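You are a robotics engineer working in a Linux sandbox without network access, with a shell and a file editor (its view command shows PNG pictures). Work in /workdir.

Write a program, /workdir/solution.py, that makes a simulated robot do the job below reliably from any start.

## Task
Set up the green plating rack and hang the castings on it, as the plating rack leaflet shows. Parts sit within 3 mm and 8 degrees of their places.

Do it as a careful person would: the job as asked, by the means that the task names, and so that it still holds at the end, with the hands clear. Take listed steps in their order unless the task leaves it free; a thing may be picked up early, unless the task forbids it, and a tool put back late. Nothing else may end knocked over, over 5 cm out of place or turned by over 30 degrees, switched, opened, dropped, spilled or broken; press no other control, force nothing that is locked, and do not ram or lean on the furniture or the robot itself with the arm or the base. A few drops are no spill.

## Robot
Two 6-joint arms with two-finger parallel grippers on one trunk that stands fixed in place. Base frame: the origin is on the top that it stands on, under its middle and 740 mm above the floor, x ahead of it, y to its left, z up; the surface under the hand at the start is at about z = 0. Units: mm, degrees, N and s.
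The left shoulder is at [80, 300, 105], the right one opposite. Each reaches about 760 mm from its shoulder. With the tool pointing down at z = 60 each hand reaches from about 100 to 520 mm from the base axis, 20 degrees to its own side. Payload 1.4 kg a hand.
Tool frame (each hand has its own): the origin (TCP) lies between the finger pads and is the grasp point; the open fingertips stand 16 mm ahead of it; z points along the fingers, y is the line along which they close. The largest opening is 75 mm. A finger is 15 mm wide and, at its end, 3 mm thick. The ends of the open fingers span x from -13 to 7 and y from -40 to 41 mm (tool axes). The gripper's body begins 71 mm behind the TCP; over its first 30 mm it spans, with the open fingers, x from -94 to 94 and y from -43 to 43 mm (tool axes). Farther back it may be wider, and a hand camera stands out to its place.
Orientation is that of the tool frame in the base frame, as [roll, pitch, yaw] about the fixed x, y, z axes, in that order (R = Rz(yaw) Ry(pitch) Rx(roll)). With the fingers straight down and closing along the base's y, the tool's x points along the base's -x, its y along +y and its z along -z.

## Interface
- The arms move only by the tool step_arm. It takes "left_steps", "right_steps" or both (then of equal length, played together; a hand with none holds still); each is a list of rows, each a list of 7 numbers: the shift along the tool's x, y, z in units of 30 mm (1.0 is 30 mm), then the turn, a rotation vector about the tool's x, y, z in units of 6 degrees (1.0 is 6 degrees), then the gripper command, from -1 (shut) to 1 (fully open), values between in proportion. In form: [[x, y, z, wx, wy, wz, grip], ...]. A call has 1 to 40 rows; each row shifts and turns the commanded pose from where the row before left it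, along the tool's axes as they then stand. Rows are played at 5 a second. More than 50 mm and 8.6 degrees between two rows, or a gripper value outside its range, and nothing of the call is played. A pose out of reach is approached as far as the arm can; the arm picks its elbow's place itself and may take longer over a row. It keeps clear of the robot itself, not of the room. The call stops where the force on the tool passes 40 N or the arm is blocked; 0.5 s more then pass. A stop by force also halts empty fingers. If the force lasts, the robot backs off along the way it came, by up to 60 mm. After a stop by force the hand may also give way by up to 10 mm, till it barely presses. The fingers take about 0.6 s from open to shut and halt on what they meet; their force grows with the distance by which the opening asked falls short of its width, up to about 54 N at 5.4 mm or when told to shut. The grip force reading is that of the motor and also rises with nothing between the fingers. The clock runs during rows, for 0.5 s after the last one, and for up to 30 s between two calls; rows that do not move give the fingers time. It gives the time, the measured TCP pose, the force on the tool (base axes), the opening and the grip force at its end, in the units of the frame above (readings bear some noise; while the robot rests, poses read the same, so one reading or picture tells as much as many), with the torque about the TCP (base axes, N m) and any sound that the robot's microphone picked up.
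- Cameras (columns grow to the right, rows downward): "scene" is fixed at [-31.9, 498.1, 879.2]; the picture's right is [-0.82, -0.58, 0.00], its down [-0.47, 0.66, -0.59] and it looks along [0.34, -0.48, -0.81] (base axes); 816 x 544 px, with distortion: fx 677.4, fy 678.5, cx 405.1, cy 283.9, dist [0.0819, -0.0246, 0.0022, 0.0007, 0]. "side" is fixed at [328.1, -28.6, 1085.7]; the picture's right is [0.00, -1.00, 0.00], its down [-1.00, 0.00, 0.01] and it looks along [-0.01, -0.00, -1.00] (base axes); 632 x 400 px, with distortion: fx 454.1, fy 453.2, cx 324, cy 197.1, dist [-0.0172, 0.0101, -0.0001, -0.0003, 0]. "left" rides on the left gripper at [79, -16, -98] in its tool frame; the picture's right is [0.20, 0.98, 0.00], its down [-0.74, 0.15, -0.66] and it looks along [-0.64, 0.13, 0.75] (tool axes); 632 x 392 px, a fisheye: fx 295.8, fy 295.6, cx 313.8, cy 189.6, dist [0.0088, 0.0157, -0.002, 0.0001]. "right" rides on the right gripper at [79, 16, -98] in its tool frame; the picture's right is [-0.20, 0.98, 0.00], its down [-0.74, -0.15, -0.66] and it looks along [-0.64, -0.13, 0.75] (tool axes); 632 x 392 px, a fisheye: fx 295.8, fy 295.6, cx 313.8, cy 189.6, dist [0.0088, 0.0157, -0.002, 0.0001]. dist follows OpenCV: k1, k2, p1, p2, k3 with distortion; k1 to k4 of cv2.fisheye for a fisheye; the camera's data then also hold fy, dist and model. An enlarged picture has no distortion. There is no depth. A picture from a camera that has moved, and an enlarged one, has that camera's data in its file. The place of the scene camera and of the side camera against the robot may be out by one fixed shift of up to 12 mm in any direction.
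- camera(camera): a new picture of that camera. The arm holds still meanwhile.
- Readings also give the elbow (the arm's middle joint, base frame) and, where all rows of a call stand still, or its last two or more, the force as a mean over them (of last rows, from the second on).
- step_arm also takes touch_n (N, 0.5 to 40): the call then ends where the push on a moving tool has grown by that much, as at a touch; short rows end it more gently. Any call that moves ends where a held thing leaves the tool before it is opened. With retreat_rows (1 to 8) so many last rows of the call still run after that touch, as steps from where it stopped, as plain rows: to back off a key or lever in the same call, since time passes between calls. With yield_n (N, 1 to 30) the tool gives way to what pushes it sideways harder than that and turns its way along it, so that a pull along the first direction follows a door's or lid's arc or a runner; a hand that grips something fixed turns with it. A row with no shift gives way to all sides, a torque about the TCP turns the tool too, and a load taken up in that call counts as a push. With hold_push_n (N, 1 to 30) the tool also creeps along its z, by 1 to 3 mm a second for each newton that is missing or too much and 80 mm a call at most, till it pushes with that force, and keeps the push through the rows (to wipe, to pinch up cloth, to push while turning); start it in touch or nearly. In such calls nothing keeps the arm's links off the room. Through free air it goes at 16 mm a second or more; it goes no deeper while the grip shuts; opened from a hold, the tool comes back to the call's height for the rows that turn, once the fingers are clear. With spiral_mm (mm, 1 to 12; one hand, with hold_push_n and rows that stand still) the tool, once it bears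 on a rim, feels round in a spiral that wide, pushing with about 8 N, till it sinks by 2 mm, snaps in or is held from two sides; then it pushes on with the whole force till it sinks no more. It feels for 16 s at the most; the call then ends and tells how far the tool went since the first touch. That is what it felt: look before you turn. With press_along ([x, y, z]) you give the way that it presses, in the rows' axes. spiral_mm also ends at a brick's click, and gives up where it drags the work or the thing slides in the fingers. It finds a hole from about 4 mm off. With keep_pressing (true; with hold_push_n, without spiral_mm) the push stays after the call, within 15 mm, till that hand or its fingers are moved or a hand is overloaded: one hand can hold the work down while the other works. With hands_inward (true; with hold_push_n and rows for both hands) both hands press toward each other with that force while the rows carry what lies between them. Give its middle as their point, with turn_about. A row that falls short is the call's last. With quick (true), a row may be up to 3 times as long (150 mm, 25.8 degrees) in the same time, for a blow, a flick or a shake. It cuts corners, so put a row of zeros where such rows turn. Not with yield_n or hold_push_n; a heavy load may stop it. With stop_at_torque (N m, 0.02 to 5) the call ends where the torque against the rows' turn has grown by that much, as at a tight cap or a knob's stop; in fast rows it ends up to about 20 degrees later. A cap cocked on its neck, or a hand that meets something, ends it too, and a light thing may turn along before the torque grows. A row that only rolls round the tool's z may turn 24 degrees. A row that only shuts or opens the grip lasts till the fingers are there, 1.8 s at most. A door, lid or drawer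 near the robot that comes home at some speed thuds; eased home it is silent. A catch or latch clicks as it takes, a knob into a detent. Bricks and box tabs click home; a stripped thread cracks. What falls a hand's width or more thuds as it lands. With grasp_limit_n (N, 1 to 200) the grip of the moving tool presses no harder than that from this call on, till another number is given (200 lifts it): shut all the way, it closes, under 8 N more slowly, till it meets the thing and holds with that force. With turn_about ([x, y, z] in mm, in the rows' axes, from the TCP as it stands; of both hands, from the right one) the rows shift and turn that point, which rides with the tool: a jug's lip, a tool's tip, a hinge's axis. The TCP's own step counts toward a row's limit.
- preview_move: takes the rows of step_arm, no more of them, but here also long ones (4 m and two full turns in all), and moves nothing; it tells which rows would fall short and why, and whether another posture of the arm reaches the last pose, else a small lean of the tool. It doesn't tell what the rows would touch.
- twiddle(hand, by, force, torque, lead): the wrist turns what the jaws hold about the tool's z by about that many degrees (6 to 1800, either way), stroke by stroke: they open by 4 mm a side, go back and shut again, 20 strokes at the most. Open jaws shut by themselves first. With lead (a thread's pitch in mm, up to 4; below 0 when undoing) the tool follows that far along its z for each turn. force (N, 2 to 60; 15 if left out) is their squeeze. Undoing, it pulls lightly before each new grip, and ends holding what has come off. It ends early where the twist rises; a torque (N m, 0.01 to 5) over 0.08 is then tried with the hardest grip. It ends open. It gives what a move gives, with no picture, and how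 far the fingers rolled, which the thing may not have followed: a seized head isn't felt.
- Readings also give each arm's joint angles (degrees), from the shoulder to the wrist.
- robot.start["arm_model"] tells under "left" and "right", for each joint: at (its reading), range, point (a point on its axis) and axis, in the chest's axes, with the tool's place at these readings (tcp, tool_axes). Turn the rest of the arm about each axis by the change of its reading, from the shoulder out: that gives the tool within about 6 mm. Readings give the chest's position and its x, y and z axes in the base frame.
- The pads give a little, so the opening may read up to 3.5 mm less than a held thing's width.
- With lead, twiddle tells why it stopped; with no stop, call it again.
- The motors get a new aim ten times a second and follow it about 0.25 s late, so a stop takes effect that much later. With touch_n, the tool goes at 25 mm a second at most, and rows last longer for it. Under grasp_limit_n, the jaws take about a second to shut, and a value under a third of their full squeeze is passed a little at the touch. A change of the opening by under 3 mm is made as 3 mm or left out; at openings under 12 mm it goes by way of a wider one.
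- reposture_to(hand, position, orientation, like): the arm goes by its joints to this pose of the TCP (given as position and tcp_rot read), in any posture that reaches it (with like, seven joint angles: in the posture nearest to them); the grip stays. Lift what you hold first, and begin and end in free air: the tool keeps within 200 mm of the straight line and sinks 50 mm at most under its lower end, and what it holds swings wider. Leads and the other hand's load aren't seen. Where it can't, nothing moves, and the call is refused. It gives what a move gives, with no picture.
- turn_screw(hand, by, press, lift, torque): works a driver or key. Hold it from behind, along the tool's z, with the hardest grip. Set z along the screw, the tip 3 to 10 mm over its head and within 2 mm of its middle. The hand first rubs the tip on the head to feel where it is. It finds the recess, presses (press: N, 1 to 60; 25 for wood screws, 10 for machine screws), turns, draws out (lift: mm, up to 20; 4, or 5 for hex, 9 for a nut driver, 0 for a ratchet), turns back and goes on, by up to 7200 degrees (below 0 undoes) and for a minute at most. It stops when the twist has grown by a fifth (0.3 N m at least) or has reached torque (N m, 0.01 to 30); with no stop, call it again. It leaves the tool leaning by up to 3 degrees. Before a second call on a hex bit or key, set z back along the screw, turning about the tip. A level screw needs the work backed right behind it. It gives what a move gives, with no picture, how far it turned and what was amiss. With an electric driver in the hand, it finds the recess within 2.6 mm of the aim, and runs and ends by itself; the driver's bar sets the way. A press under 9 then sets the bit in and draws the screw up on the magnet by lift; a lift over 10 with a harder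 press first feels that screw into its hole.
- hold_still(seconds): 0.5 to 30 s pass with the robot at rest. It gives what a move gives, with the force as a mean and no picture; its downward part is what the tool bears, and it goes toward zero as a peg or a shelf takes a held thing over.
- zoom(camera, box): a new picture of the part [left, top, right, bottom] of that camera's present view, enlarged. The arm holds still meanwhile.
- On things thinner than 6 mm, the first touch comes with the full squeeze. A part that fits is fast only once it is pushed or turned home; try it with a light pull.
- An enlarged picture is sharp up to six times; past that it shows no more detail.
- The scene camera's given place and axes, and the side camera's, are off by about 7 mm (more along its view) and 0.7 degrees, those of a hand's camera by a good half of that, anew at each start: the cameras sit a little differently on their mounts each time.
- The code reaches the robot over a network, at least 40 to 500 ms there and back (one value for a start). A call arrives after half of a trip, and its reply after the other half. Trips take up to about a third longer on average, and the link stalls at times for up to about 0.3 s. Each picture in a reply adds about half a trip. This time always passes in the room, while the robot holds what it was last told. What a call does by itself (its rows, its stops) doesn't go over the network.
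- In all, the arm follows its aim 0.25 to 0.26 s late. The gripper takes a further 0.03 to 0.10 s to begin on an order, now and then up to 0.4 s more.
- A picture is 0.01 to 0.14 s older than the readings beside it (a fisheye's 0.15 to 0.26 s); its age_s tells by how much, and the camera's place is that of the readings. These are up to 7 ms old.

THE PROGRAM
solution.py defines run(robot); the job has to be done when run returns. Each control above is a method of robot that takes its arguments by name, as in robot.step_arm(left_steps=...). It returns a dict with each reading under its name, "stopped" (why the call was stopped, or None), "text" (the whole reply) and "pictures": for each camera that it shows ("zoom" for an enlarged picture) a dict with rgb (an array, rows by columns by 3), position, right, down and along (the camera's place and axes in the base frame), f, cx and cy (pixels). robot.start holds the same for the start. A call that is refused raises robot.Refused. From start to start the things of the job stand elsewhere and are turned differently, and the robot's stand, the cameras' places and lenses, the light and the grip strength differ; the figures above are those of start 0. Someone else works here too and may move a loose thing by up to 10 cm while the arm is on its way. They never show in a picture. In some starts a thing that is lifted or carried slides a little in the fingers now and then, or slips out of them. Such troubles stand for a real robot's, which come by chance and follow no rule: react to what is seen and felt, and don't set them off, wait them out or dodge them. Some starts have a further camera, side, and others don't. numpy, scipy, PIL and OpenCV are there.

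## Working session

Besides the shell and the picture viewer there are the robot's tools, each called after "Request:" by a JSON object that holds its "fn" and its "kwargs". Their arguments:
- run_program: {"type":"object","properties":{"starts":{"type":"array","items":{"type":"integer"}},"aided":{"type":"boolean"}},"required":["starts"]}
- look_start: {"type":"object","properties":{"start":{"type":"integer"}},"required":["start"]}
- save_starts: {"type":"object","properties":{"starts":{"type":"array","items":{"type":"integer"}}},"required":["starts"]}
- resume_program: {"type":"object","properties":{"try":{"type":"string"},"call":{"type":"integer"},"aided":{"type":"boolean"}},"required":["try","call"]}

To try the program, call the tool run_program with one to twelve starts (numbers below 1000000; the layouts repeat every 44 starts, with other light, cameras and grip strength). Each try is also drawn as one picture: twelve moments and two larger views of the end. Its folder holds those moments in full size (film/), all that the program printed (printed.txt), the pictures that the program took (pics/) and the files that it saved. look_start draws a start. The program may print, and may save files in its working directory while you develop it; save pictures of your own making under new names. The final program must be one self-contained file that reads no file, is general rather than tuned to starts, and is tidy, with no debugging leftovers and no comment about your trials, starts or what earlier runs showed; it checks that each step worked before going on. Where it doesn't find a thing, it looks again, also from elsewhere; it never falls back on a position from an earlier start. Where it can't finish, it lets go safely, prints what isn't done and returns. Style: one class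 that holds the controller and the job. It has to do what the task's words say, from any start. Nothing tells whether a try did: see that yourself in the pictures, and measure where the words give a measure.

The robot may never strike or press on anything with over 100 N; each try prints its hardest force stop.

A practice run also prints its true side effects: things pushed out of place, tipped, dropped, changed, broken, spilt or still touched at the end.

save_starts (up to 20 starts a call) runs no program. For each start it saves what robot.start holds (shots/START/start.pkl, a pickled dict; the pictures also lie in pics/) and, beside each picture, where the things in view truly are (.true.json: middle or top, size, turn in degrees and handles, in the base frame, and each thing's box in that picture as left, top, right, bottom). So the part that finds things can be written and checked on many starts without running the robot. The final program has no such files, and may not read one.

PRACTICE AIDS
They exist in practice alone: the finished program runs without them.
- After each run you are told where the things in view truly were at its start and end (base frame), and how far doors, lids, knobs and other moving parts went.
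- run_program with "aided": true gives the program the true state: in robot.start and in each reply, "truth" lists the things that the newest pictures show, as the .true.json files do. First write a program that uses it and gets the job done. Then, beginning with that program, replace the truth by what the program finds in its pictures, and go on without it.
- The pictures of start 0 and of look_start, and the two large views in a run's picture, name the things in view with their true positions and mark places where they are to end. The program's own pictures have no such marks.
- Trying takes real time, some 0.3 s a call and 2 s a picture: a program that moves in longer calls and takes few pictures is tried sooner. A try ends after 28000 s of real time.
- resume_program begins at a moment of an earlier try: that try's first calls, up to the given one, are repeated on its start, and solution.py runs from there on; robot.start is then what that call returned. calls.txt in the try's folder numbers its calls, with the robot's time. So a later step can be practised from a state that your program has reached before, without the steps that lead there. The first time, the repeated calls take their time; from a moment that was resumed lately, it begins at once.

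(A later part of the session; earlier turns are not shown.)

```bash
cd /workdir && cat src/p3.py
```

```text
# ---------------------------------------------------------------- the job's parts, seats and grasps

def seats():
    """The leaflet's steps in order: each part's kind and its pose in the rack's frame."""
    bars = [Bag(kind='bar', pose=frame(x, 0, top - POCKET_DEPTH + 9), base=None, thing=None) for x, top in POCKETS]
    castings = [Bag(kind=kind, pose=bar.pose @ frame(-13.5, y, -7 - np.sqrt((radius - WALL) ** 2 - 2.5 ** 2)), base=bar,
                    thing=None) for (kind, radius), bar in zip(RADIUS.items(), bars[::-1]) for y in PRONGS[::-1]]
    hooks = [Bag(kind='hook', pose=frame(POST_X, y, POST_TOP + 6.9), base=None, thing=None) for y in (POST_Y, -POST_Y)]
    return bars + castings + hooks


def resting(kind):
    """The ways in which a part lies on a level top, the usual one first."""
    if kind in RADIUS:
        return [frame(z=RADIUS[kind]), frame(z=3.5, ry=90)]
    if kind == 'hook':
        return [frame(z=6.5, rx=96), frame(z=6.5, rx=-96)]
    return [frame(z=9), frame(z=3, ry=90), frame(z=8, ry=-50)]


def grasp(at, tilt, pad_x, pad_z, width, cost):
    """A tool pose in a part's frame: down on to `at`, tilted toward its x, with that spot of the pads on it."""
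    pose = at @ frame(ry=180 - tilt) @ frame(-pad_x, 0, -pad_z)
    return Bag(pose=pose, width=width, cost=cost)


def grasps(kind):
    if kind in RADIUS:
        deep = (1, 12) if kind == 'medium hoop' else (.5, 11)
        ways = [(tilt, *deep) for tilt in (45, 39, 32, 54, 20, 5, -15)] + [(70, -1.5, 14.2), (80, -.5, 14), (90, 1, 13.7)]
        return [grasp(np.eye(4), *way, 2 * RADIUS[kind], abs(way[0] - 43) / 10) for way in ways]
    if kind == 'bar':
        ways = [(60, 14), (60, 24), (60, 2), (55, -12), (45, 14), (45, 25), (45, 34), (30, 34), (30, 40), (30, 45)]
        return [grasp(frame(0, end * along, 1.5, rz=-90 * end), tilt, 1, 12, 6, abs(tilt - 14) / 15 + (60 - along) / 15)
                for along, tilt in ways for end in (1, -1)]
    return [grasp(frame(rx=90 * face) @ frame(rz=90 * face * end), tilt, 1 + 1.5 * end, 13, 11.8, abs(tilt + 20) / 15)
            for tilt in (-20, -10, 0, 15) for face in (1, -1) for end in (1, -1)]


def likenesses(kind):
    """The turns that leave a part as it is."""
    if kind not in RADIUS:
        return np.eye(4)[None]
    return np.array([frame(rz=flip) @ frame(rx=roll) for flip in (0, 180) for roll in range(0, 360, 9)])


PARTS = ['bar', *RADIUS, 'hook']
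GRASPS = {kind: grasps(kind) for kind in PARTS}
TURNING_GRASPS = [grasp(frame(z=2, rz=way), tilt, 1.5, 12, 11.8, abs(tilt - 45) / 15)
                  for tilt in (45, 35, 60) for way in (0, 90, -90, 180)]
LIKENESSES = {kind: likenesses(kind) for kind in PARTS}
TRAY_SLOTS = [(kind, frame(x, y, 5 + RADIUS[kind])) for kind, y in (('medium hoop', -3.8), ('large hoop', 52.2))
              for x in (-60, -20, 20, 60)]

SPARE_OPENING = 14.
BACK_OFF = 28.
ATTEMPTS = 7
TIGHT = 20.  # the cost of a reach that leaves no margin
GOOD_SCORE = {'green': .55, 'copper': .55, 'gold': .5, 'silver': .35}
SEAT_PLAY = {'bar': [2., 1., .5], 'hook': [3., 3., 6.], **dict.fromkeys(RADIUS, [1., 4., 6.])}  # likely turns
PARKED = np.array([0., -25, 110, 80, 0, 0])
MAST = np.array([[np.interp(z, [90, 570, 760], [0, -168, -120]), 0, z, 48 if z < 60 else 32] for z in range(0, 760, 30)])
# An arm's errors: joint offsets, sag and play, then the tool's pose and the foot's place.
ARM_SIGMAS = np.r_[[2.] * 6, [.15] * 6, [.12] * 6, [1.5] * 3, [.4] * 3, [3.] * 3]
ARM_GUESS = np.r_[[0.] * 12, [-.14, -.04, -.04, -.12, -.14, -.18], [0.] * 9]
# A joint's lag: its friction, the friction's growth with load, its sag under load; then the drift of the command.
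LAG_GUESS = np.r_[.41, .18, .55, .58, .68, .62, 0, .12, .04, .15, .12, 0, 0, -.03, -.02, [0.] * 6]
LAG_SIGMAS = np.r_[[.2] * 6, 0, .035, .04, .08, .08, 0, [.035] * 6, [.3] * 3]
LEAST_STEP = np.array([.12, .35, .25, .15, .15, .15])  # friction lets no joint move by less
REACH = np.array([7., 7, 6, 4, 4, 2.5])  # mm for a degree of each joint
HOME_GROUND = CORNERS[::2, :2] * [400, 385] + [140, 0]  # what the arms cover at the start
MAP_LOW, MAP_HIGH, MAP_CELL = np.array([-40, -800]), np.array([800, 800]), 4
MAP_CELLS = np.mgrid[MAP_LOW[0]:MAP_HIGH[0]:MAP_CELL, MAP_LOW[1]:MAP_HIGH[1]:MAP_CELL, 0:1][..., 0].transpose(1, 2, 0)


def cheapest(options):
    return min(options, key=lambda option: option.cost, default=None)


class Setback(Exception):
    """A step did not work out; the job looks again and goes on."""


class PlatingRackJob:
    def __init__(self, robot):
        self.robot = robot
        self.lenses = dict(robot.start['pictures'])
        self.fixed = {name: self.given_pose(lens) for name, lens in self.lenses.items() if name in ('scene', 'side')}
        size = len(ARM_GUESS)
        self.arms = [self.new_arm('left', 1, slice(0, size)), self.new_arm('right', -1, slice(size, 2 * size))]
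        self.read(robot.start)
        self.errors = np.r_[ARM_GUESS, ARM_GUESS, 0, 0, 0]  # those of both arms, then the rack's x, y and heading
        self.errors_cov = np.diag(np.square(np.r_[ARM_SIGMAS, ARM_SIGMAS, 15, 15, 2]))
        self.seats = seats()
        self.rack = Bag(kind='frame', pose=np.eye(4), seat=None)
        self.things = []
        self.tries = []
        self.busy = None
        self.in_doubt = True
        self.overviews = []
        self.clutter_depth = np.full((MAP_HIGH - MAP_LOW) // MAP_CELL, -200., np.float32)
        self.clutter_tall = np.zeros(self.clutter_depth.shape, bool)
        self.walls = ConvexHull(HOME_GROUND).equations
        self.arm_room = 30.

    @staticmethod
    def given_pose(lens):
        pose = frame(*lens['position'])
        pose[:3, :3] = Rotation.from_matrix(np.array([lens['right'], lens['down'], lens['along']]).T).as_matrix()
        return pose

    def new_arm(self, name, side, part):
        start = self.robot.start
        tool = frame(*start[name + '_position'])
        tool[:3, :3] = Rotation.from_euler('xyz', start[name + '_tcp_rot'], degrees=True).as_matrix()
        q = angles_for(side, tool)
        return Bag(name=name, side=side, part=part, q=q, aim=q.copy(), play=np.zeros(6), grip=75., opening=75.,
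                   mount=inv(tool) @ self.given_pose(self.lenses[name]), mount_cov=spread([2.2, 2.2, 4.5, .2, .2, .3]),
                   trim=np.eye(4), lag=LAG_GUESS, lag_cov=np.diag(np.square(LAG_SIGMAS)), told=None,
                   held=None, hold=None, width=0., in_step=False, way_out=[], body_room=12., bumps=[])

    # ------------------------------------------------------------ moving an arm

    def read(self, reply):
        for arm in self.arms:
            arm.told = [float(angle) for angle in reply[arm.name + '_joint angles']]
            q = (np.delete(arm.told, 2) - [0, 0, 0, 0, 90, 0]) * [-arm.side, 1, 1, 1, -arm.side, -arm.side]
            frames = chain(arm.side, q)
            rows = jacobian(frames, frames[-1, :3, 3])[:3]
            q += rows.T @ np.linalg.solve(rows @ rows.T + np.eye(3), reply[arm.name + '_position'] - frames[-1, :3, 3])
            arm.play = np.clip(arm.play + np.where(abs(q - arm.q) > .08, q - arm.q, 0) / .18, -1, 1)
            arm.q, arm.opening = q, reply[arm.name + '_gripper_width']

    def tool_pose(self, arm, q=None, errors=None):
        """Where the tool truly is, now or at the joint readings q."""
        q, play = (arm.q, arm.play) if q is None else (q, 0)
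        own = (self.errors if errors is None else errors)[arm.part]
        true = q + own[:6] + own[6:12] * gravity(chain(arm.side, q)) + own[12:18] * play
        return frame(*own[24:]) @ chain(arm.side, true)[-1] @ frame(*own[18:24]) @ arm.trim

    def solve(self, arm, pose):
        """The joint readings at which the tool truly has this pose."""
        q = ideal = angles_for(arm.side, pose)
        for _ in range(3):
            if leeway(q) > -10:
                q = q + ideal - angles_for(arm.side, self.tool_pose(arm, q))
        return q

    @staticmethod
    def lag_terms(arm, q, way):
        """What each joint's lag depends on, and the covariance of what that leaves open."""
        frames = chain(arm.side, q)
        load, drift = gravity(frames), np.linalg.pinv(jacobian(frames, frames[-1, :3, 3]))[:, :3]
        return (np.hstack([np.diag(way), np.diag(way * abs(load)), np.diag(load), drift]),
                .5 ** 2 * drift @ drift.T + np.diag(np.square([.04, .08, .08, .14, .13, .14])))

    def lag(self, arm, q, way):
        """How far each joint comes to rest behind its command."""
        return self.lag_terms(arm, q, way)[0] @ arm.lag

    def learn_lag(self, arm, way):
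        arm.lag_cov[-3:, -3:] += .15 ** 2 * np.eye(3)
        terms, noise = self.lag_terms(arm, arm.q, way)
        moved = way != 0
        terms, surprise = terms[moved], (arm.aim - arm.q - terms @ arm.lag)[moved]
        weight = inv(terms @ arm.lag_cov @ terms.T + noise[moved][:, moved])
        gain = arm.lag_cov @ terms.T @ weight
        arm.lag = arm.lag + gain @ surprise / max(1, np.sqrt(surprise @ weight @ surprise / 15))
        arm.lag_cov -= gain @ terms @ arm.lag_cov

    def play_rows(self, arm, aims, **options):
        poses = [chain(arm.side, q)[-1] for q in [arm.aim] + aims]
        rows = [[*map(float, twist(inv(a) @ b) / [30, 30, 30, 6, 6, 6]), arm.grip / 37.5 - 1]
                for a, b in zip(poses, poses[1:])]
        for first in range(0, len(rows), 40):
            reply = self.robot.step_arm(**{arm.name + '_steps': rows[first:first + 40]}, **options)
            self.read(reply)
            arm.aim = aims[first:first + 40][-1]
            if reply['stopped'] or 'leant' in reply['text']:
                arm.bumps.append(arm.q)
            if reply['stopped'] or 'short' in reply['text']:
                arm.in_step, self.busy = False, None
                if 'other arm' in reply['text']:
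                    self.arm_room = min(self.arm_room + 12, 66)
                if "robot's body" in reply['text']:
                    arm.body_room = max(arm.body_room, self.body_gap(arm, arm.q) + 8)
                raise Setback(f"the {arm.name} arm stopped: {reply['stopped'] or 'a row fell short'}")

    def drive(self, arm, path, pace=30., free=True):
        """Moves smoothly through these joint readings, by up to `pace` mm a row, aiming ahead by the joints' lag."""
        self.get_in_step(arm)
        aims, lengths, q = [arm.aim], [0.], arm.q
        for target in path:
            way = np.sign(target - q) * (abs(target - q) > .6 * LEAST_STEP)
            before, q = q, np.where(way, target, q)
            taut = before + self.lag(arm, before, .7 * way)
            aims.append(np.where(way * (aims[-1] - taut) > 0, aims[-1], taut))
            aim, least = q + self.lag(arm, q, way), aims[-1] + np.clip(q - before, -.4, .4) * .7
            aims.append(np.clip(np.where(way * (least - aim) > 0, least, aim), LOWEST, HIGHEST))
        for a, b in zip(aims, aims[1:]):
            poses = [chain(arm.side, q)[-1] for q in np.linspace(a, b, 7)]
            steps = np.array([twist(inv(c) @ d) for c, d in zip(poses, poses[1:])]) * [1, 1, 1, 5, 5, 5]
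            lengths.append(lengths[-1] + 6 * norm(steps.reshape(-1, 3), axis=1).max() + 1e-6)
        times = np.linspace(0, 1, 4 + int(1.5 * lengths[-1] / pace))[1:]
        along = lengths[-1] * np.r_[times ** 2 * (3 - 2 * times), 1]
        self.play_rows(arm, list(np.array([np.interp(along, lengths, column) for column in np.transpose(aims)]).T))
        self.learn_lag(arm, free * way * (way * (arm.q - before) > .25))

    def glide(self, arm, poses, pace=8., free=True):
        """Moves the tool through these poses in straight lines."""
        here, path = self.tool_pose(arm), []
        for pose in poses:
            change = twist(inv(here) @ pose)
            shares = np.linspace(0, 1, 2 + int(max(norm(change[:3]) / 30, norm(change[3:]) / 6)))[1:]
            path += [self.solve(arm, here @ frame(*share * change)) for share in shares]
            here = pose
        if leeway(np.array(path)).min() < -1:
            raise Setback(f'out of reach of the {arm.name} arm')
        self.drive(arm, path, pace, free)

    def settle(self, arm, target, about, tolerance, free=True):
        """Nudges the fewest joints until the tool is at `target`, within a tolerance that holds in the frame `about`."""
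        rider, tolerance, misses = inv(target) @ about, np.array(tolerance, float), [np.inf] * 2
        for _ in range(6 if free else 3):
            here = self.tool_pose(arm) @ rider
            miss = twist(inv(here) @ about) / tolerance
            misses.append(norm(miss))
            if abs(miss).max() < 1 or misses[-1] > .9 * misses[-3]:
                return
            rows = np.kron(np.eye(2), here[:3, :3].T) @ jacobian(chain(arm.side, arm.q), here[:3, 3]) / tolerance[:, None]
            choices, noise = [(miss @ miss, np.zeros(6))], self.lag_terms(arm, arm.q, np.zeros(6))[1]
            for used in list(itertools.product((False, True), repeat=6))[1:]:
                step = np.linalg.lstsq(rows * used, miss, rcond=None)[0] * used
                step = np.sign(step) * np.maximum(abs(step), LEAST_STEP)
                choices.append((np.sum((miss - rows @ step) ** 2) + .6 * np.sum(rows * used @ noise * rows * used), step))
            step = min(choices, key=lambda choice: choice[0])[1]
            if not step.any():
                return
            step = step - self.errors[arm.part][12:18] * (np.sign(step) - arm.play) * (step != 0)
            self.drive(arm, [arm.q + step], 5., free)

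    def set_grip(self, arm, opening):
        self.get_in_step(arm)
        arm.grip = float(np.clip(opening, 0, 75))
        self.play_rows(arm, [arm.aim] * 3)

    def get_in_step(self, arm):
        """Gives the arm a command that is known exactly, since rows only count from the last one."""
        if arm.in_step:
            return
        arm.aim, arm.in_step = np.clip(arm.q, LOWEST + .5, HIGHEST - .5), True
        arm.lag = np.r_[arm.lag[:-3], 0, 0, 0]
        arm.lag_cov[-3:], arm.lag_cov[:, -3:] = 0, 0
        pose = chain(arm.side, arm.aim)[-1]
        turned = Rotation.from_matrix(pose[:3, :3]).as_euler('xyz', degrees=True)
        try:
            self.read(self.robot.reposture_to(hand=arm.name, position=pose[:3, 3].tolist(),
                                              orientation=turned.tolist(), like=arm.told))
        except self.robot.Refused:
            arm.lag_cov[-3:, -3:] = 6 ** 2 * np.eye(3)

    # ------------------------------------------------------------ keeping clear

    def body_balls(self, arm, q, tool, opening, first_link=10):
        hand = hand_balls(arm.side, round(opening))
        return np.vstack([np.c_[apply(tool, hand[:, :3]), hand[:, 3]], link_balls(chain(arm.side, q))[first_link:]])

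    def other(self, arm):
        return self.arms[arm.side > 0]

    def robot_balls(self, arms):
        """Balls that cover the mast and, with the room that the robot keeps around them, these arms as they stand."""
        balls = np.vstack([np.zeros((0, 4))] + [self.body_balls(arm, arm.q, self.tool_pose(arm), 75, 0) for arm in arms])
        return np.vstack([MAST, balls[(balls[:, 3] < 1) | (balls[:, 3] > 6)] + [0, 0, 0, self.arm_room]])

    def body_gap(self, arm, q):
        """The distance from the open hand to its own foot and upper arm, to the mast's foot and to former bumps."""
        frames = chain(arm.side, q)
        hand, own = self.body_balls(arm, q, frames[-1], 75, -3), np.vstack([link_balls(frames)[:10], MAST[:4]])
        return min([(cdist(hand[:, :3], own[:, :3]) - hand[:, 3:] - own[:, 3]).min()]
                   + [norm((q - bump) * REACH) / 2 - 10 for bump in arm.bumps])

    def clutter_gap(self, balls, cautious):
        """The distance to things that are not the job's.  They are taken to slope, or to be sheer if `cautious`."""
        cell = tuple(np.clip((balls[:, :2] - MAP_LOW) / MAP_CELL + .5, 0, np.subtract(self.clutter_depth.shape, 1))
                     .astype(int).T)
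        depth, tall = self.clutter_depth[cell], self.clutter_tall[cell]
        above = np.where(tall, balls[:, 2] - 330 if cautious else (balls[:, 2] - 12 - 1.45 * depth) / 1.76, np.inf)
        return (np.maximum(-depth, np.minimum(above, balls[:, 2] - 22)) - balls[:, 3]).min()

    def gap(self, balls, others, ignored=(), enough=10., cautious=False):
        """The least distance from these balls to the table, the walls, the things about and the balls `others`."""
        sides = -balls[:, :2] @ self.walls[:, :2].T - self.walls[:, 2]
        gap = min(enough, (np.minimum(balls[:, 2], sides.min(1, initial=1e3)) - balls[:, 3]).min(), self.clutter_gap(balls, cautious))
        low, high = (balls[:, :3] - balls[:, 3:]).min(0), (balls[:, :3] + balls[:, 3:]).max(0)
        others = others[box_distance(others[:, :3] - (low + high) / 2, (high - low) / 2) < others[:, 3] + gap]
        if len(others):
            gap = min(gap, (cdist(balls[:, :3], others[:, :3]) - balls[:, 3:] - others[:, 3]).min())
        for thing in self.things:
            shape = SHAPES[thing.kind]
            middle, size = apply(thing.pose, shape.middle), abs(thing.pose[:3, :3]) @ shape.half + 25
            if (middle + size > low).all() and (middle - size < high).all() and all(thing is not x for x in ignored):
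                gap = gap_to(shape, thing.pose, balls, gap)
        return gap

    def gap_at(self, arm, q, others, cautious):
        tool = self.tool_pose(arm, q)
        balls = self.body_balls(arm, q, tool, max(arm.grip, arm.opening))
        if arm.held:
            load = SHAPES[arm.held.kind].balls
            balls = np.vstack([balls, np.c_[apply(tool @ arm.hold, load[:, :3]), load[:, 3]]])
        return self.gap(balls, others, [arm.held], min(16., self.body_gap(arm, q) + 10 - arm.body_room), cautious)

    def route(self, arm, goal, cautious):
        """Joint readings that lead to the goal clear of everything, or None."""
        others = self.robot_balls([self.other(arm)])
        ends = [arm.q, goal]
        end_gaps = [self.gap_at(arm, q, others, cautious) for q in ends]
        rng = np.random.default_rng(len(self.things))
        nodes = ends + [q + [0, -lift, fold, 0, 0, 0] for q in ends for lift in (7, 15, 28) for fold in (-10, 0, 18)]
        nodes += [np.r_[q[0], PARKED[1:4] + [0, -raised, 0], q[4:] * roll] for q in ends for raised in (0, 25) for roll in (0, 1)]
        nodes += [arm.q + (goal - arm.q) * share + rng.normal([0, -15, -5, 0, 0, 0], [12, 14, 18, 15, 12, 15])
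                  for share in np.linspace(0, 1, 40)]
        nodes = np.array(ends + [q for q in nodes[2:] if leeway(q) > 3 and q[1] > PARKED[1] - 8
                                 and self.gap_at(arm, q, others, cautious) > 15])
        lengths = cdist(nodes * REACH, nodes * REACH) + 25
        cleared = set()

        def is_clear(a, b):
            for q in rng.permutation(np.linspace(nodes[a], nodes[b], 2 + int(lengths[a, b] / 18))[1:-1]):
                needed = min(13, *(gap - 2 + norm((q - end) * REACH) / 8 for gap, end in zip(end_gaps, ends)))
                if self.gap_at(arm, q, others, cautious) < needed:
                    lengths[a, b] = lengths[b, a] = np.inf
                    return False
            cleared.add((a, b))
            return True

        for _ in range(250):
            following, path = dijkstra(lengths, indices=1, return_predecessors=True)[1], [0]
            if following[0] < 0:
                break
            while path[-1] != 1:
                path.append(following[path[-1]])
            if all(leg in cleared or is_clear(*leg) for leg in zip(path, path[1:])):
                return list(nodes[path[1:]])
        return None

    def travel(self, arm, goal, grip=None):
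        if leeway(goal) < 0:
            raise Setback(f'out of reach of the {arm.name} arm')
        arm.grip = arm.grip if grip is None else float(grip)
        path = self.route(arm, goal, True) or self.route(arm, goal, False)
        if not path:
            raise Setback(f'no clear way for the {arm.name} arm')
        self.drive(arm, path, 24. if arm.held else 36.)

    def idle_swing(self, arm):
        toward = self.rack.pose[:2, 3] - np.multiply(JOINTS[0][0][:2], [1, arm.side])
        return np.degrees(np.arctan2(toward[1], toward[0])) + 42 * arm.side

    def park(self, arm, swing=None, others=None):
        """Folds an arm up, facing as near to `swing` as there is room; by default away from the rack."""
        others = self.robot_balls([self.other(arm)]) if others is None else others
        swing = self.idle_swing(arm) if swing is None else swing
        postures = [PARKED + [swing + turn, 0, -raised, 0, 0, 0] for turn in sorted(range(-60, 61, 15), key=abs)
                    for raised in (0, 25)]
        goal = max(postures, key=lambda q: self.gap_at(arm, q, others, True))
        if abs(goal - arm.q).max() > 4:
            self.travel(arm, goal)

    def room_for(self, arm, tool):
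        """The balls that the other arm has to keep clear of when this one goes to that pose."""
        return np.vstack([self.robot_balls([arm]), self.body_balls(arm, self.solve(arm, tool), tool, 75) + [0, 0, 0, self.arm_room + 18]])

    def make_way(self, arm, tool):
        """Parks the other arm unless it is idle and well clear of where this one is going."""
        idle, others = self.other(arm), self.room_for(arm, tool)
        if self.busy is not arm or self.gap_at(idle, idle.q, others, False) < 15:
            self.park(idle, others=others)
        self.busy = arm
```

```bash
cd /workdir && cat src/p4.py
```

```text
    # ------------------------------------------------------------ looking

    def camera_pose(self, name):
        if name in self.fixed:
            return self.fixed[name]
        arm = self.arms[name == 'right']
        return self.tool_pose(arm) @ arm.mount

    def raw_pixels(self, name, points):
        """Where points lie in a camera's own, distorted picture, and which of them are inside it."""
        lens, local = self.lenses[name], apply(inv(self.camera_pose(name)), points)
        local[:, 2] = np.maximum(local[:, 2], norm(local[:, :2], axis=1) / (1.1 if name in self.fixed else 5))
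        matrix = np.array([[lens['f'], 0, lens['cx']], [0, lens.get('fy', lens['f']), lens['cy']], [0, 0, 1.]])
        dist = np.array(lens.get('dist', np.zeros(5)), float)
        model = cv2.fisheye if len(dist) == 4 else cv2
        at = model.projectPoints(local[:, None], np.zeros(3), np.zeros(3), matrix, dist)[0][:, 0]
        return at, ((at > 0) & (at < lens['rgb'].shape[1::-1])).all(1)

    def take_view(self, name, middle, size, focal_limit=np.inf):
        """An enlarged picture of that part of the camera's own."""
        whole = np.array(self.lenses[name]['rgb'].shape[1::-1])
        largest = whole if name in self.fixed else whole[[1, 1]]
        size = largest * np.clip((size / largest).max(), whole[0] / 6 / largest[0], 1)
        corner = np.clip(middle - size / 2, 0, whole - size)
        picture = self.robot.zoom(camera=name, box=[int(v) for v in (*corner, *(corner + size))])['pictures']['zoom']
        scale = min(1., focal_limit / picture['f'])
        view = Bag(name=name, rgb=cv2.resize(picture['rgb'], None, fx=scale, fy=scale, interpolation=cv2.INTER_AREA),
                   f=picture['f'] * scale, centre=(np.array([picture['cx'], picture['cy']]) + .5) * scale - .5,
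                   pose=self.camera_pose(name), cache={})
        view.hidden = self.robot_mask(view)
        return view

    def robot_mask(self, view, postures=None):
        """What the robot covers in a view, as it stands or with these arms, joint readings and tool poses."""
        postures = postures or [(arm, arm.q, self.tool_pose(arm)) for arm in self.arms]
        balls = np.vstack([MAST] + [self.body_balls(arm, q, tool, 0, 0) for arm, q, tool in postures if arm.name != view.name])
        balls = balls[(balls[:, 3] > 15) & (apply(inv(view.pose), balls[:, :3])[:, 2] > balls[:, 3])]
        mask = paint(view, balls[:, None, :3] + balls[:, None, 3:] * 1.15 * unit([*CORNERS, *np.eye(3), *-np.eye(3)]))
        for arm, _, tool in postures:
            mask |= grown(paint(view, hand_shape(arm.opening).hulls, tool), 1.5 + view.f / norm((tool - view.pose)[:3, 3]))
        return mask

    def look_at(self, name, points, margin):
        """A view of these points and so many mm around them."""
        at, inside = self.raw_pixels(name, points)
        if not inside.any():
            inside[:] = True
        distance = np.median(norm(np.asarray(points)[inside] - self.camera_pose(name)[:3, 3], axis=1))
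        low, high = at[inside].min(0), at[inside].max(0)
        return self.take_view(name, (low + high) / 2, high - low + 2 * margin * self.lenses[name]['f'] / distance,
                              5 * distance)

    def look_at_thing(self, name, thing, margin):
        return self.look_at(name, apply(thing.pose, SHAPES[thing.kind].balls[:, :3]), margin)

    def wide_views(self, name):
        width, height = self.lenses[name]['rgb'].shape[1::-1]
        middles = [width / 2] if name in self.fixed else [.37 * width, .63 * width]
        return [self.take_view(name, np.array([x, height / 2]), np.array([width, height])) for x in middles]

    def masked(self, view, *shown, margin=2):
        """What the robot and the known things, other than the tray and those `shown`, cover in a view."""
        mask = np.zeros_like(view.hidden)
        for thing in self.things:
            if thing.kind != 'tray' and all(thing is not x for x in shown):
                paint(view, SHAPES[thing.kind].hulls, thing.pose, mask)
        return grown(mask, margin) | view.hidden

    def masked_for(self, view, part):
        """What hides a part in a view, or would be taken for it."""
        mask, colour = np.zeros_like(view.hidden), SHAPES[part.kind].colour
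        for thing in self.things:
            if thing is not part:
                shape = SHAPES[thing.kind]
                alike = colour == shape.colour or {colour, shape.colour} == {'copper', 'gold'}
                paint(view, shape.hulls, thing.pose, mask, None if alike else part.pose[:3, 3])
        return grown(mask, 2) | view.hidden

    def carry_along(self):
        """Brings up to date the poses of the rack, of what is on it and of what the hands hold."""
        self.rack.pose = frame(*self.errors[-3:-1], rz=self.errors[-1])
        for thing in self.things:
            if thing.seat:
                thing.pose = self.rack.pose @ thing.on_rack
        for arm in self.arms:
            if arm.held:
                arm.held.pose = self.tool_pose(arm) @ arm.hold

    # ------------------------------------------------------------ the rack as a gauge

    def doubt_rack(self, shift, turn):
        self.errors_cov[-3:, -3:] += np.diag(np.square([shift, shift, turn]))

    def move_rack_to(self, pose):
        self.errors[-3:] = *pose[:2, 3], heading(pose)
        self.doubt_rack(8, 2)
        self.carry_along()

    def find_rack(self):
        """Looks for the frame anywhere on the table."""
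        for left, right in ((75, 0), (30, 0), (75, 50)):
            self.park(self.arms[0], left)
            self.park(self.arms[1], right)
            for name in self.fixed:
                wide = self.wide_views(name)[0]
                guesses = rack_guesses(wide)
                view = self.look_at(name, apply(guesses[0], SHAPES['frame'].balls[:, :3]), 40)
                found = best_fit(view, SHAPES['frame'], guesses, [9, 9, 9, .7, .7, 4], view.hidden)
                if found.score > .5 and found.count > 300:
                    self.move_rack_to(found.pose)
                    return
        raise Setback('the rack is not to be seen')

    def gauge_shape(self):
        """The frame together with the bars that sit in it."""
        frame_shape, bar = SHAPES['frame'], SHAPES['bar']
        shifts = [seat.pose[:3, 3] for seat in self.seats if seat.kind == 'bar' and seat.thing]
        edges = bar.edges[abs(bar.edges[:, 1]) < 96][::2]
        return Bag(edges=np.vstack([frame_shape.edges] + [edges + np.r_[shift, np.zeros(10)] for shift in shifts]),
                   hulls=np.vstack([frame_shape.hulls] + [bar.hulls + shift for shift in shifts]), colour='green')

    def sight_rack(self, arm, near=None):
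        """Measures the rack with a hand's camera, which corrects both the rack's pose and the arm's errors."""
        arm.trim = np.eye(4)
        self.carry_along()
        points, lens = apply(self.rack.pose, SHAPES['frame'].balls[:, :3]), self.lenses[arm.name]
        if near is None:
            at, inside = self.raw_pixels(arm.name, points)
            column = np.clip(at[inside, 0].mean() - lens['cx'], -70, 70) if inside.any() else 0
            view = self.take_view(arm.name, np.array([lens['cx'] + column, lens['cy']]), np.full(2, np.inf))
        else:
            view = self.look_at(arm.name, np.vstack([points[norm(points - near, axis=1) < 135], near + 25 * CORNERS]), 8)
        shape = self.gauge_shape()
        bars = [seat.thing for seat in self.seats if seat.kind == 'bar']

        def seen(errors):
            return inv(self.tool_pose(arm, errors=errors) @ arm.mount) @ frame(*errors[-3:-1], rz=errors[-1])

        before = self.errors.copy(), self.errors_cov.copy()
        for doubt in ((.2, .05), (6, 2), None):
            if doubt:
                self.doubt_rack(*doubt)
            else:
                self.move_rack_to(best_fit(view, shape, rack_guesses(view), [6, 6, 2, .5, .5, 4],
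                                           view.hidden).pose)
            back = inv(seen(self.errors))
            rows = np.array([twist(back @ seen(self.errors + nudge)) / .05 for nudge in .05 * np.eye(len(self.errors))]).T
            cov = rows @ self.errors_cov @ rows.T + spread([.4] * 3 + [.13] * 3, back)
            found = fit(view, shape, self.rack.pose, cov, self.masked(view, self.rack, *bars), (20, 15, 11, 8, 6, 4, 3, 3))
            change = twist(inv(self.rack.pose) @ found.pose)
            if found.score > .55 and found.count > 40 and change @ inv(cov) @ change < 30:
                gain = self.errors_cov @ rows.T @ inv(cov)
                self.errors += gain @ change
                self.errors_cov -= gain @ (cov - found.cov) @ gain.T
                self.carry_along()
                view.pose = self.rack.pose @ inv(found.pose) @ view.pose
                arm.trim = inv(self.tool_pose(arm)) @ view.pose @ inv(arm.mount)
                self.carry_along()
                return view
        self.errors, self.errors_cov = before
        self.carry_along()
        raise Setback(f'the {arm.name} hand does not see the rack where it was')

    def sight_fingers(self, arm):
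        """Measures how a hand's camera sits on it."""
        shape, tool = hand_shape(arm.opening), self.tool_pose(arm)
        view = self.look_at(arm.name, apply(tool, shape.edges[:, :3]), 9)
        carry = carrier(arm.mount)
        cov = carry @ arm.mount_cov @ carry.T
        loose = cov + spread([.2, .2, .6, .05, .05, .05], arm.mount)
        found = fit(view, shape, tool, loose, np.zeros_like(view.hidden), (16, 12, 9, 7, 5, 4, 3))
        if found.score > .5:
            gain = cov @ inv(loose)
            arm.mount = inv(frame(*gain @ twist(inv(tool) @ found.pose))) @ arm.mount
            arm.mount_cov = inv(carry) @ (cov - gain @ (loose - found.cov) @ gain.T) @ inv(carry).T
        return found.score > .5

    def viewpoints(self, arm):
        """Postures, well clear of everything and unlike each other, from which a hand sees the whole rack."""
        others = self.robot_balls([self.other(arm)])
        rng, middle, good = np.random.default_rng(0), apply(self.rack.pose, [0, 0, 110]), []
        for q in rng.uniform([-75, -22, 70, 25, -45, -80], [75, 25, 125, 82, 45, 80], (2500, 6)):
            tool = self.tool_pose(arm, q)
            seen = apply(inv(tool @ arm.mount), middle)
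            if 230 < norm(seen) < 430 and (abs(seen[:2] / seen[2] - [0, -.15]) < [.45, .25]).all() and seen[2] > 0:
                balls = self.body_balls(arm, q, tool, 75)
                sideways = abs(balls[:, 1] - (middle[1] + 300 * arm.side) / 2).max() - abs(middle[1] - 300 * arm.side) / 2
                if balls[:, 2].min() > 105 and sideways < 90 and balls[:, 0].max() < middle[0] + 30 \
                        and self.gap(balls, others - [0, 0, 0, 20], enough=45) >= 45:
                    good.append(q)
        chosen = sorted(good, key=lambda q: norm(q - arm.q))[:1]
        while good and len(chosen) < 7:
            chosen.append(max(good, key=lambda q: min(norm(q - taken) for taken in chosen)))
        return chosen

    def calibrate_arm(self, arm):
        sightings = 0
        for q in self.viewpoints(arm):
            try:
                self.travel(arm, q, 75)
                if arm.mount_cov[2, 2] > .5 ** 2:
                    self.sight_fingers(arm)
                self.sight_rack(arm)
                sightings += 1
            except Setback as setback:
                print(setback)
            if sightings == 5:
                break
        self.park(arm)

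    def calibrate_fixed_camera(self, name):
        view = self.look_at_thing(name, self.rack, 40)
        cov = spread([8, 8, 10, .6, .6, .6], inv(self.rack.pose) @ view.pose)
        found = fit(view, self.gauge_shape(), self.rack.pose, cov, view.hidden)
        if found.score > .5 and found.count > 200:
            self.fixed[name] = self.rack.pose @ inv(found.pose) @ view.pose

    # ------------------------------------------------------------ finding the loose parts

    def loose(self, kind):
        return [thing for thing in self.things if thing.kind == kind and not thing.seat]

    def missing(self, kind):
        return sum(seat.kind == kind for seat in self.seats) - sum(thing.kind == kind for thing in self.things)

    def note(self, kind, pose):
        self.things.append(Bag(kind=kind, pose=pose, seat=None, on_rack=None))

    def forget(self, thing):
        self.things = [other for other in self.things if other is not thing]
        self.in_doubt = True
        if thing.seat:
            thing.seat.thing = None

    def top_under(self, point):
        """The height of the tray, of the rack's plate or of the table at a point."""
        tops = [(tray.pose, [80, 76], 12.) for tray in self.loose('tray')] + [(self.rack.pose, [85, 125], 4.)]
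        return next((top for pose, half, top in tops if (abs(apply(inv(pose), point)[:2]) < half).all()), 0.)

    def identify(self, view, kind, blob):
        """The pose in which a part of this kind explains a patch best."""
        shape, hidden, top = SHAPES[kind], self.masked(view), self.top_under(blob.middle)
        pixel, guesses = project(view, blob.middle), []
        if kind == 'bar':
            spare = max(0, 231 - blob.length) / 2
            turns = [frame(rz=blob.heading + 90) @ frame(y=shift) for shift in {0, -spare, spare}]
        else:
            turns = [frame(rz=yaw) for yaw in range(0, 360 if kind == 'hook' else 180, 15)]
        for number, rest in enumerate(resting(kind)):
            in_slot = kind in RADIUS and number == 0 and top == 12
            for turn in turns[:1] if kind in RADIUS and number else turns:
                pose = frame(z=5 if in_slot else top) @ turn @ rest
                middle = pose[:3, :3] @ shape.edges[:, :3].mean(0) + [0, 0, pose[2, 3]]
                guesses.append(frame(*(ground(view, pixel, middle[2]) - middle)) @ pose)
        found = best_fit(view, shape, guesses, [4, 4, 1, 1.5, 1.5, 3 if kind == 'bar' else 9], hidden)
        if kind == 'bar':
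            turned = frame(*found.pose[:3, 3], rz=180) @ frame(*-found.pose[:3, 3]) @ found.pose
            found.pose = max(found.pose, turned, key=lambda pose: support(view, SHAPES['prongs'], pose, hidden))
        return found

    def tray_guesses(self, wide):
        """Where the tray may be, going by its gold hoops or else by where it was last."""
        gold = [blob.middle for blob in self.warm_blobs(wide) if blob.gold]
        gold = np.array([at for at in gold if sum(norm(at - other) < 135 for other in gold) > 2])
        if len(gold) < 3:
            return [slide(wide, SHAPES['tray'], tray.pose @ frame(rz=turn), spread([50, 50, .1, .1, .1, .1]),
                          self.masked(wide))[1] for tray in self.loose('tray') for turn in range(-30, 31, 6)]
        along = np.linalg.svd(gold - gold.mean(0))[2][0]
        middle = ground(wide, project(wide, gold.mean(0)), 22) * [1, 1, 0]
        return [frame(*middle, rz=np.degrees(np.arctan2(along[1], along[0])) + flip) @ frame(shift, 4)
                for flip in (0, 180) for shift in (0, -20, 20)]

    def find_tray(self, wide):
        """Finds the tray and the hoops that stand in its slots."""
        guesses = self.tray_guesses(wide)
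        if not guesses:
            return
        view = self.look_at(wide.name, np.vstack([apply(guess, SHAPES['tray'].hulls[0]) for guess in guesses]), 12)
        found = best_fit(view, SHAPES['tray'], guesses, [3, 3, .7, .2, .2, 3], self.masked(view))
        if found.score < .35:
            return
        ways = [found.pose, found.pose @ frame(rz=180)]
        if not self.loose('tray'):
            self.note('tray', max(ways, key=lambda way: sum(support(view, SHAPES[kind], way @ slot, view.hidden)
                                                            for kind, slot in TRAY_SLOTS)))
        tray = self.loose('tray')[0]
        tray.pose = max(ways, key=lambda way: way[:, 0] @ tray.pose[:, 0])
        for kind, slot in TRAY_SLOTS:
            guess = tray.pose @ slot
            if self.missing(kind) > 0 and all(norm((hoop.pose - guess)[:3, 3]) > 15 for hoop in self.loose(kind)):
                found = fit(view, SHAPES[kind], guess, spread([1, 1.5, .7, 1, 2, 2]), self.masked(view))
                if found.score > .35 and found.count > 40:
                    self.note(kind, found.pose)

    def warm_blobs(self, wide):
        found = [blob for blob in blobs(wide, (tint(wide, 'copper') > .22) & (self.masked(wide) == 0), 10)
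                 if 14 < blob.length < 110]
        for blob in found:
            red, green, blue = blob.rgb
            blob.hue = (green - blue) / (red - blue)
            blob.gold = blob.hue > .56
        return [blob for blob in found if blob.hue > .18]

    def find_parts(self, wide):
        """Adds the parts that a wide view shows and that are not known yet."""
        if self.missing('medium hoop') or self.missing('large hoop'):
            self.find_tray(wide)
        self.map_clutter()
        green = (tint(wide, 'green') > .14) & (self.masked(wide, margin=3) == 0)
        leads = [(blob, ['bar']) for blob in blobs(wide, green, 9) if 110 < blob.length < 300 and blob.width < 60]
        leads += [(blob, ['medium hoop'] if blob.gold else ['ring', 'hook']) for blob in self.warm_blobs(wide)]
        for blob, kinds in sorted(leads, key=lambda lead: self.clutter_at(lead[0].middle)):
            if not any(self.missing(kind) for kind in kinds) or self.clutter_at(blob.middle) > 22:
                continue
            ends = apply(frame(*blob.middle, rz=blob.heading), CORNERS * [blob.length / 2, blob.width / 2, 0])
            view = self.look_at(wide.name, ends, 35)
            kind, found = max(((kind, self.identify(view, kind, blob)) for kind in kinds), key=lambda x: x[1].score)
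            whole = len(outline(view, SHAPES[kind], found.pose, np.zeros_like(view.hidden))[0])
            if found.score > .62 and found.count > .6 * whole and self.missing(kind):
                self.note(kind, found.pose)

    def clutter_at(self, point):
        """How deep a point lies within things that are not the job's."""
        cell = np.round((point[:2] - MAP_LOW) / MAP_CELL).astype(int)
        return self.clutter_depth[tuple(cell)] if ((cell >= 0) & (cell < self.clutter_depth.shape)).all() else np.inf

    def seen_cells(self, masks):
        return np.any([sample(np.uint8(mask), project(view, MAP_CELLS)) > 0 for view, mask in zip(self.overviews, masks)], 0)

    def map_walls(self):
        """Takes a wall to stand wherever the bare table is seen to end at a wide, plain surface."""
        bare = ndimage.binary_opening(self.seen_cells(view.bare for view in self.overviews), np.ones((5, 5)))
        plain = ndimage.binary_opening(self.seen_cells(view.plain for view in self.overviews), np.ones((13, 13)))
        sides = ConvexHull(np.vstack([HOME_GROUND, MAP_CELLS[bare][:, :2]])).equations
        beyond = MAP_CELLS[..., :2] @ sides[:, :2].T + sides[:, 2]
        strips = np.where(abs(beyond.max(-1) - 90) < 80, beyond.argmax(-1), -1)
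        self.walls = sides[[plain[strips == k].sum() > .15 * (strips == k).sum() for k in range(len(sides))]]

    def map_clutter(self):
        """Maps where no fixed camera sees the bare table: leaflets, walls and whatever else stands about."""
        self.map_walls()
        for view in self.overviews:
            paint(view, [CORNERS * [88, 128, 5]], self.rack.pose, view.known)
            for thing in self.things:
                view.known |= grown(paint(view, SHAPES[thing.kind].hulls, thing.pose), 4)
        bare = self.seen_cells(view.bare for view in self.overviews)
        taken = self.seen_cells(view.taken & (view.known == 0) for view in self.overviews)
        clutter = cv2.morphologyEx((taken & ~bare).astype(np.uint8), cv2.MORPH_OPEN, np.ones((2, 2), np.uint8))
        clutter = ndimage.binary_fill_holes(cv2.morphologyEx(clutter, cv2.MORPH_CLOSE, np.ones((5, 5), np.uint8)))
        clutter = ndimage.binary_opening(clutter, np.ones((4, 4)))
        if clutter.any():
            inside = ndimage.distance_transform_edt(clutter) * MAP_CELL
            outside, nearest = ndimage.distance_transform_edt(~clutter, return_indices=True)
            labels = ndimage.label(clutter)[0]
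            self.clutter_depth = inside - outside * MAP_CELL
            self.clutter_tall = np.isin(labels, labels[inside > 36])[tuple(nearest)] & (MAP_CELLS[..., 0] > 130)

    def overview(self, name):
        """A fixed camera's whole view, which is kept for the map."""
        wide = self.wide_views(name)[0]
        wide.bare, wide.taken, wide.plain = table_and_clutter(wide)
        wide.known = wide.hidden.copy()
        self.overviews = self.overviews[-5:] + [wide]
        return wide

    def survey(self):
        """Looks afresh, from one stance of the arms after another, until every loose part is known."""
        self.things = [thing for thing in self.things if thing.seat or thing.kind not in PARTS]
        self.overviews, self.in_doubt = [], False
        stances = [(75, 0, self.fixed), (-45, 45, [*self.fixed, 'left', 'right']), (0, 0, ['left', 'right', *self.fixed]),
                   (-75, 75, ['left', 'right']), (40, -40, ['left', 'right', *self.fixed])]
        for left, right, names in stances:
            self.park(self.arms[0], left)
            self.park(self.arms[1], right)
            wides = {name: [self.overview(name)] for name in names if name in self.fixed}
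            for name in names:
                for wide in wides.get(name) or self.wide_views(name):
                    self.find_parts(wide)
                    if not any(self.missing(kind) for kind in PARTS):
                        self.map_clutter()
                        return

    def get_ready(self):
        for arm in self.arms:
            self.get_in_step(arm)
            self.sight_fingers(arm)
            self.drive(arm, [arm.q + [0, -22, 0, 0, 0, 0], PARKED - [0, 0, 15, 0, 0, 0], PARKED])
        for name in self.fixed:
            self.overview(name)
        self.map_walls()
        self.find_rack()
        self.things.append(self.rack)
        for arm in self.arms:
            self.calibrate_arm(arm)
        self.park(self.arms[0], 75)
        for name in self.fixed:
            self.calibrate_fixed_camera(name)
```

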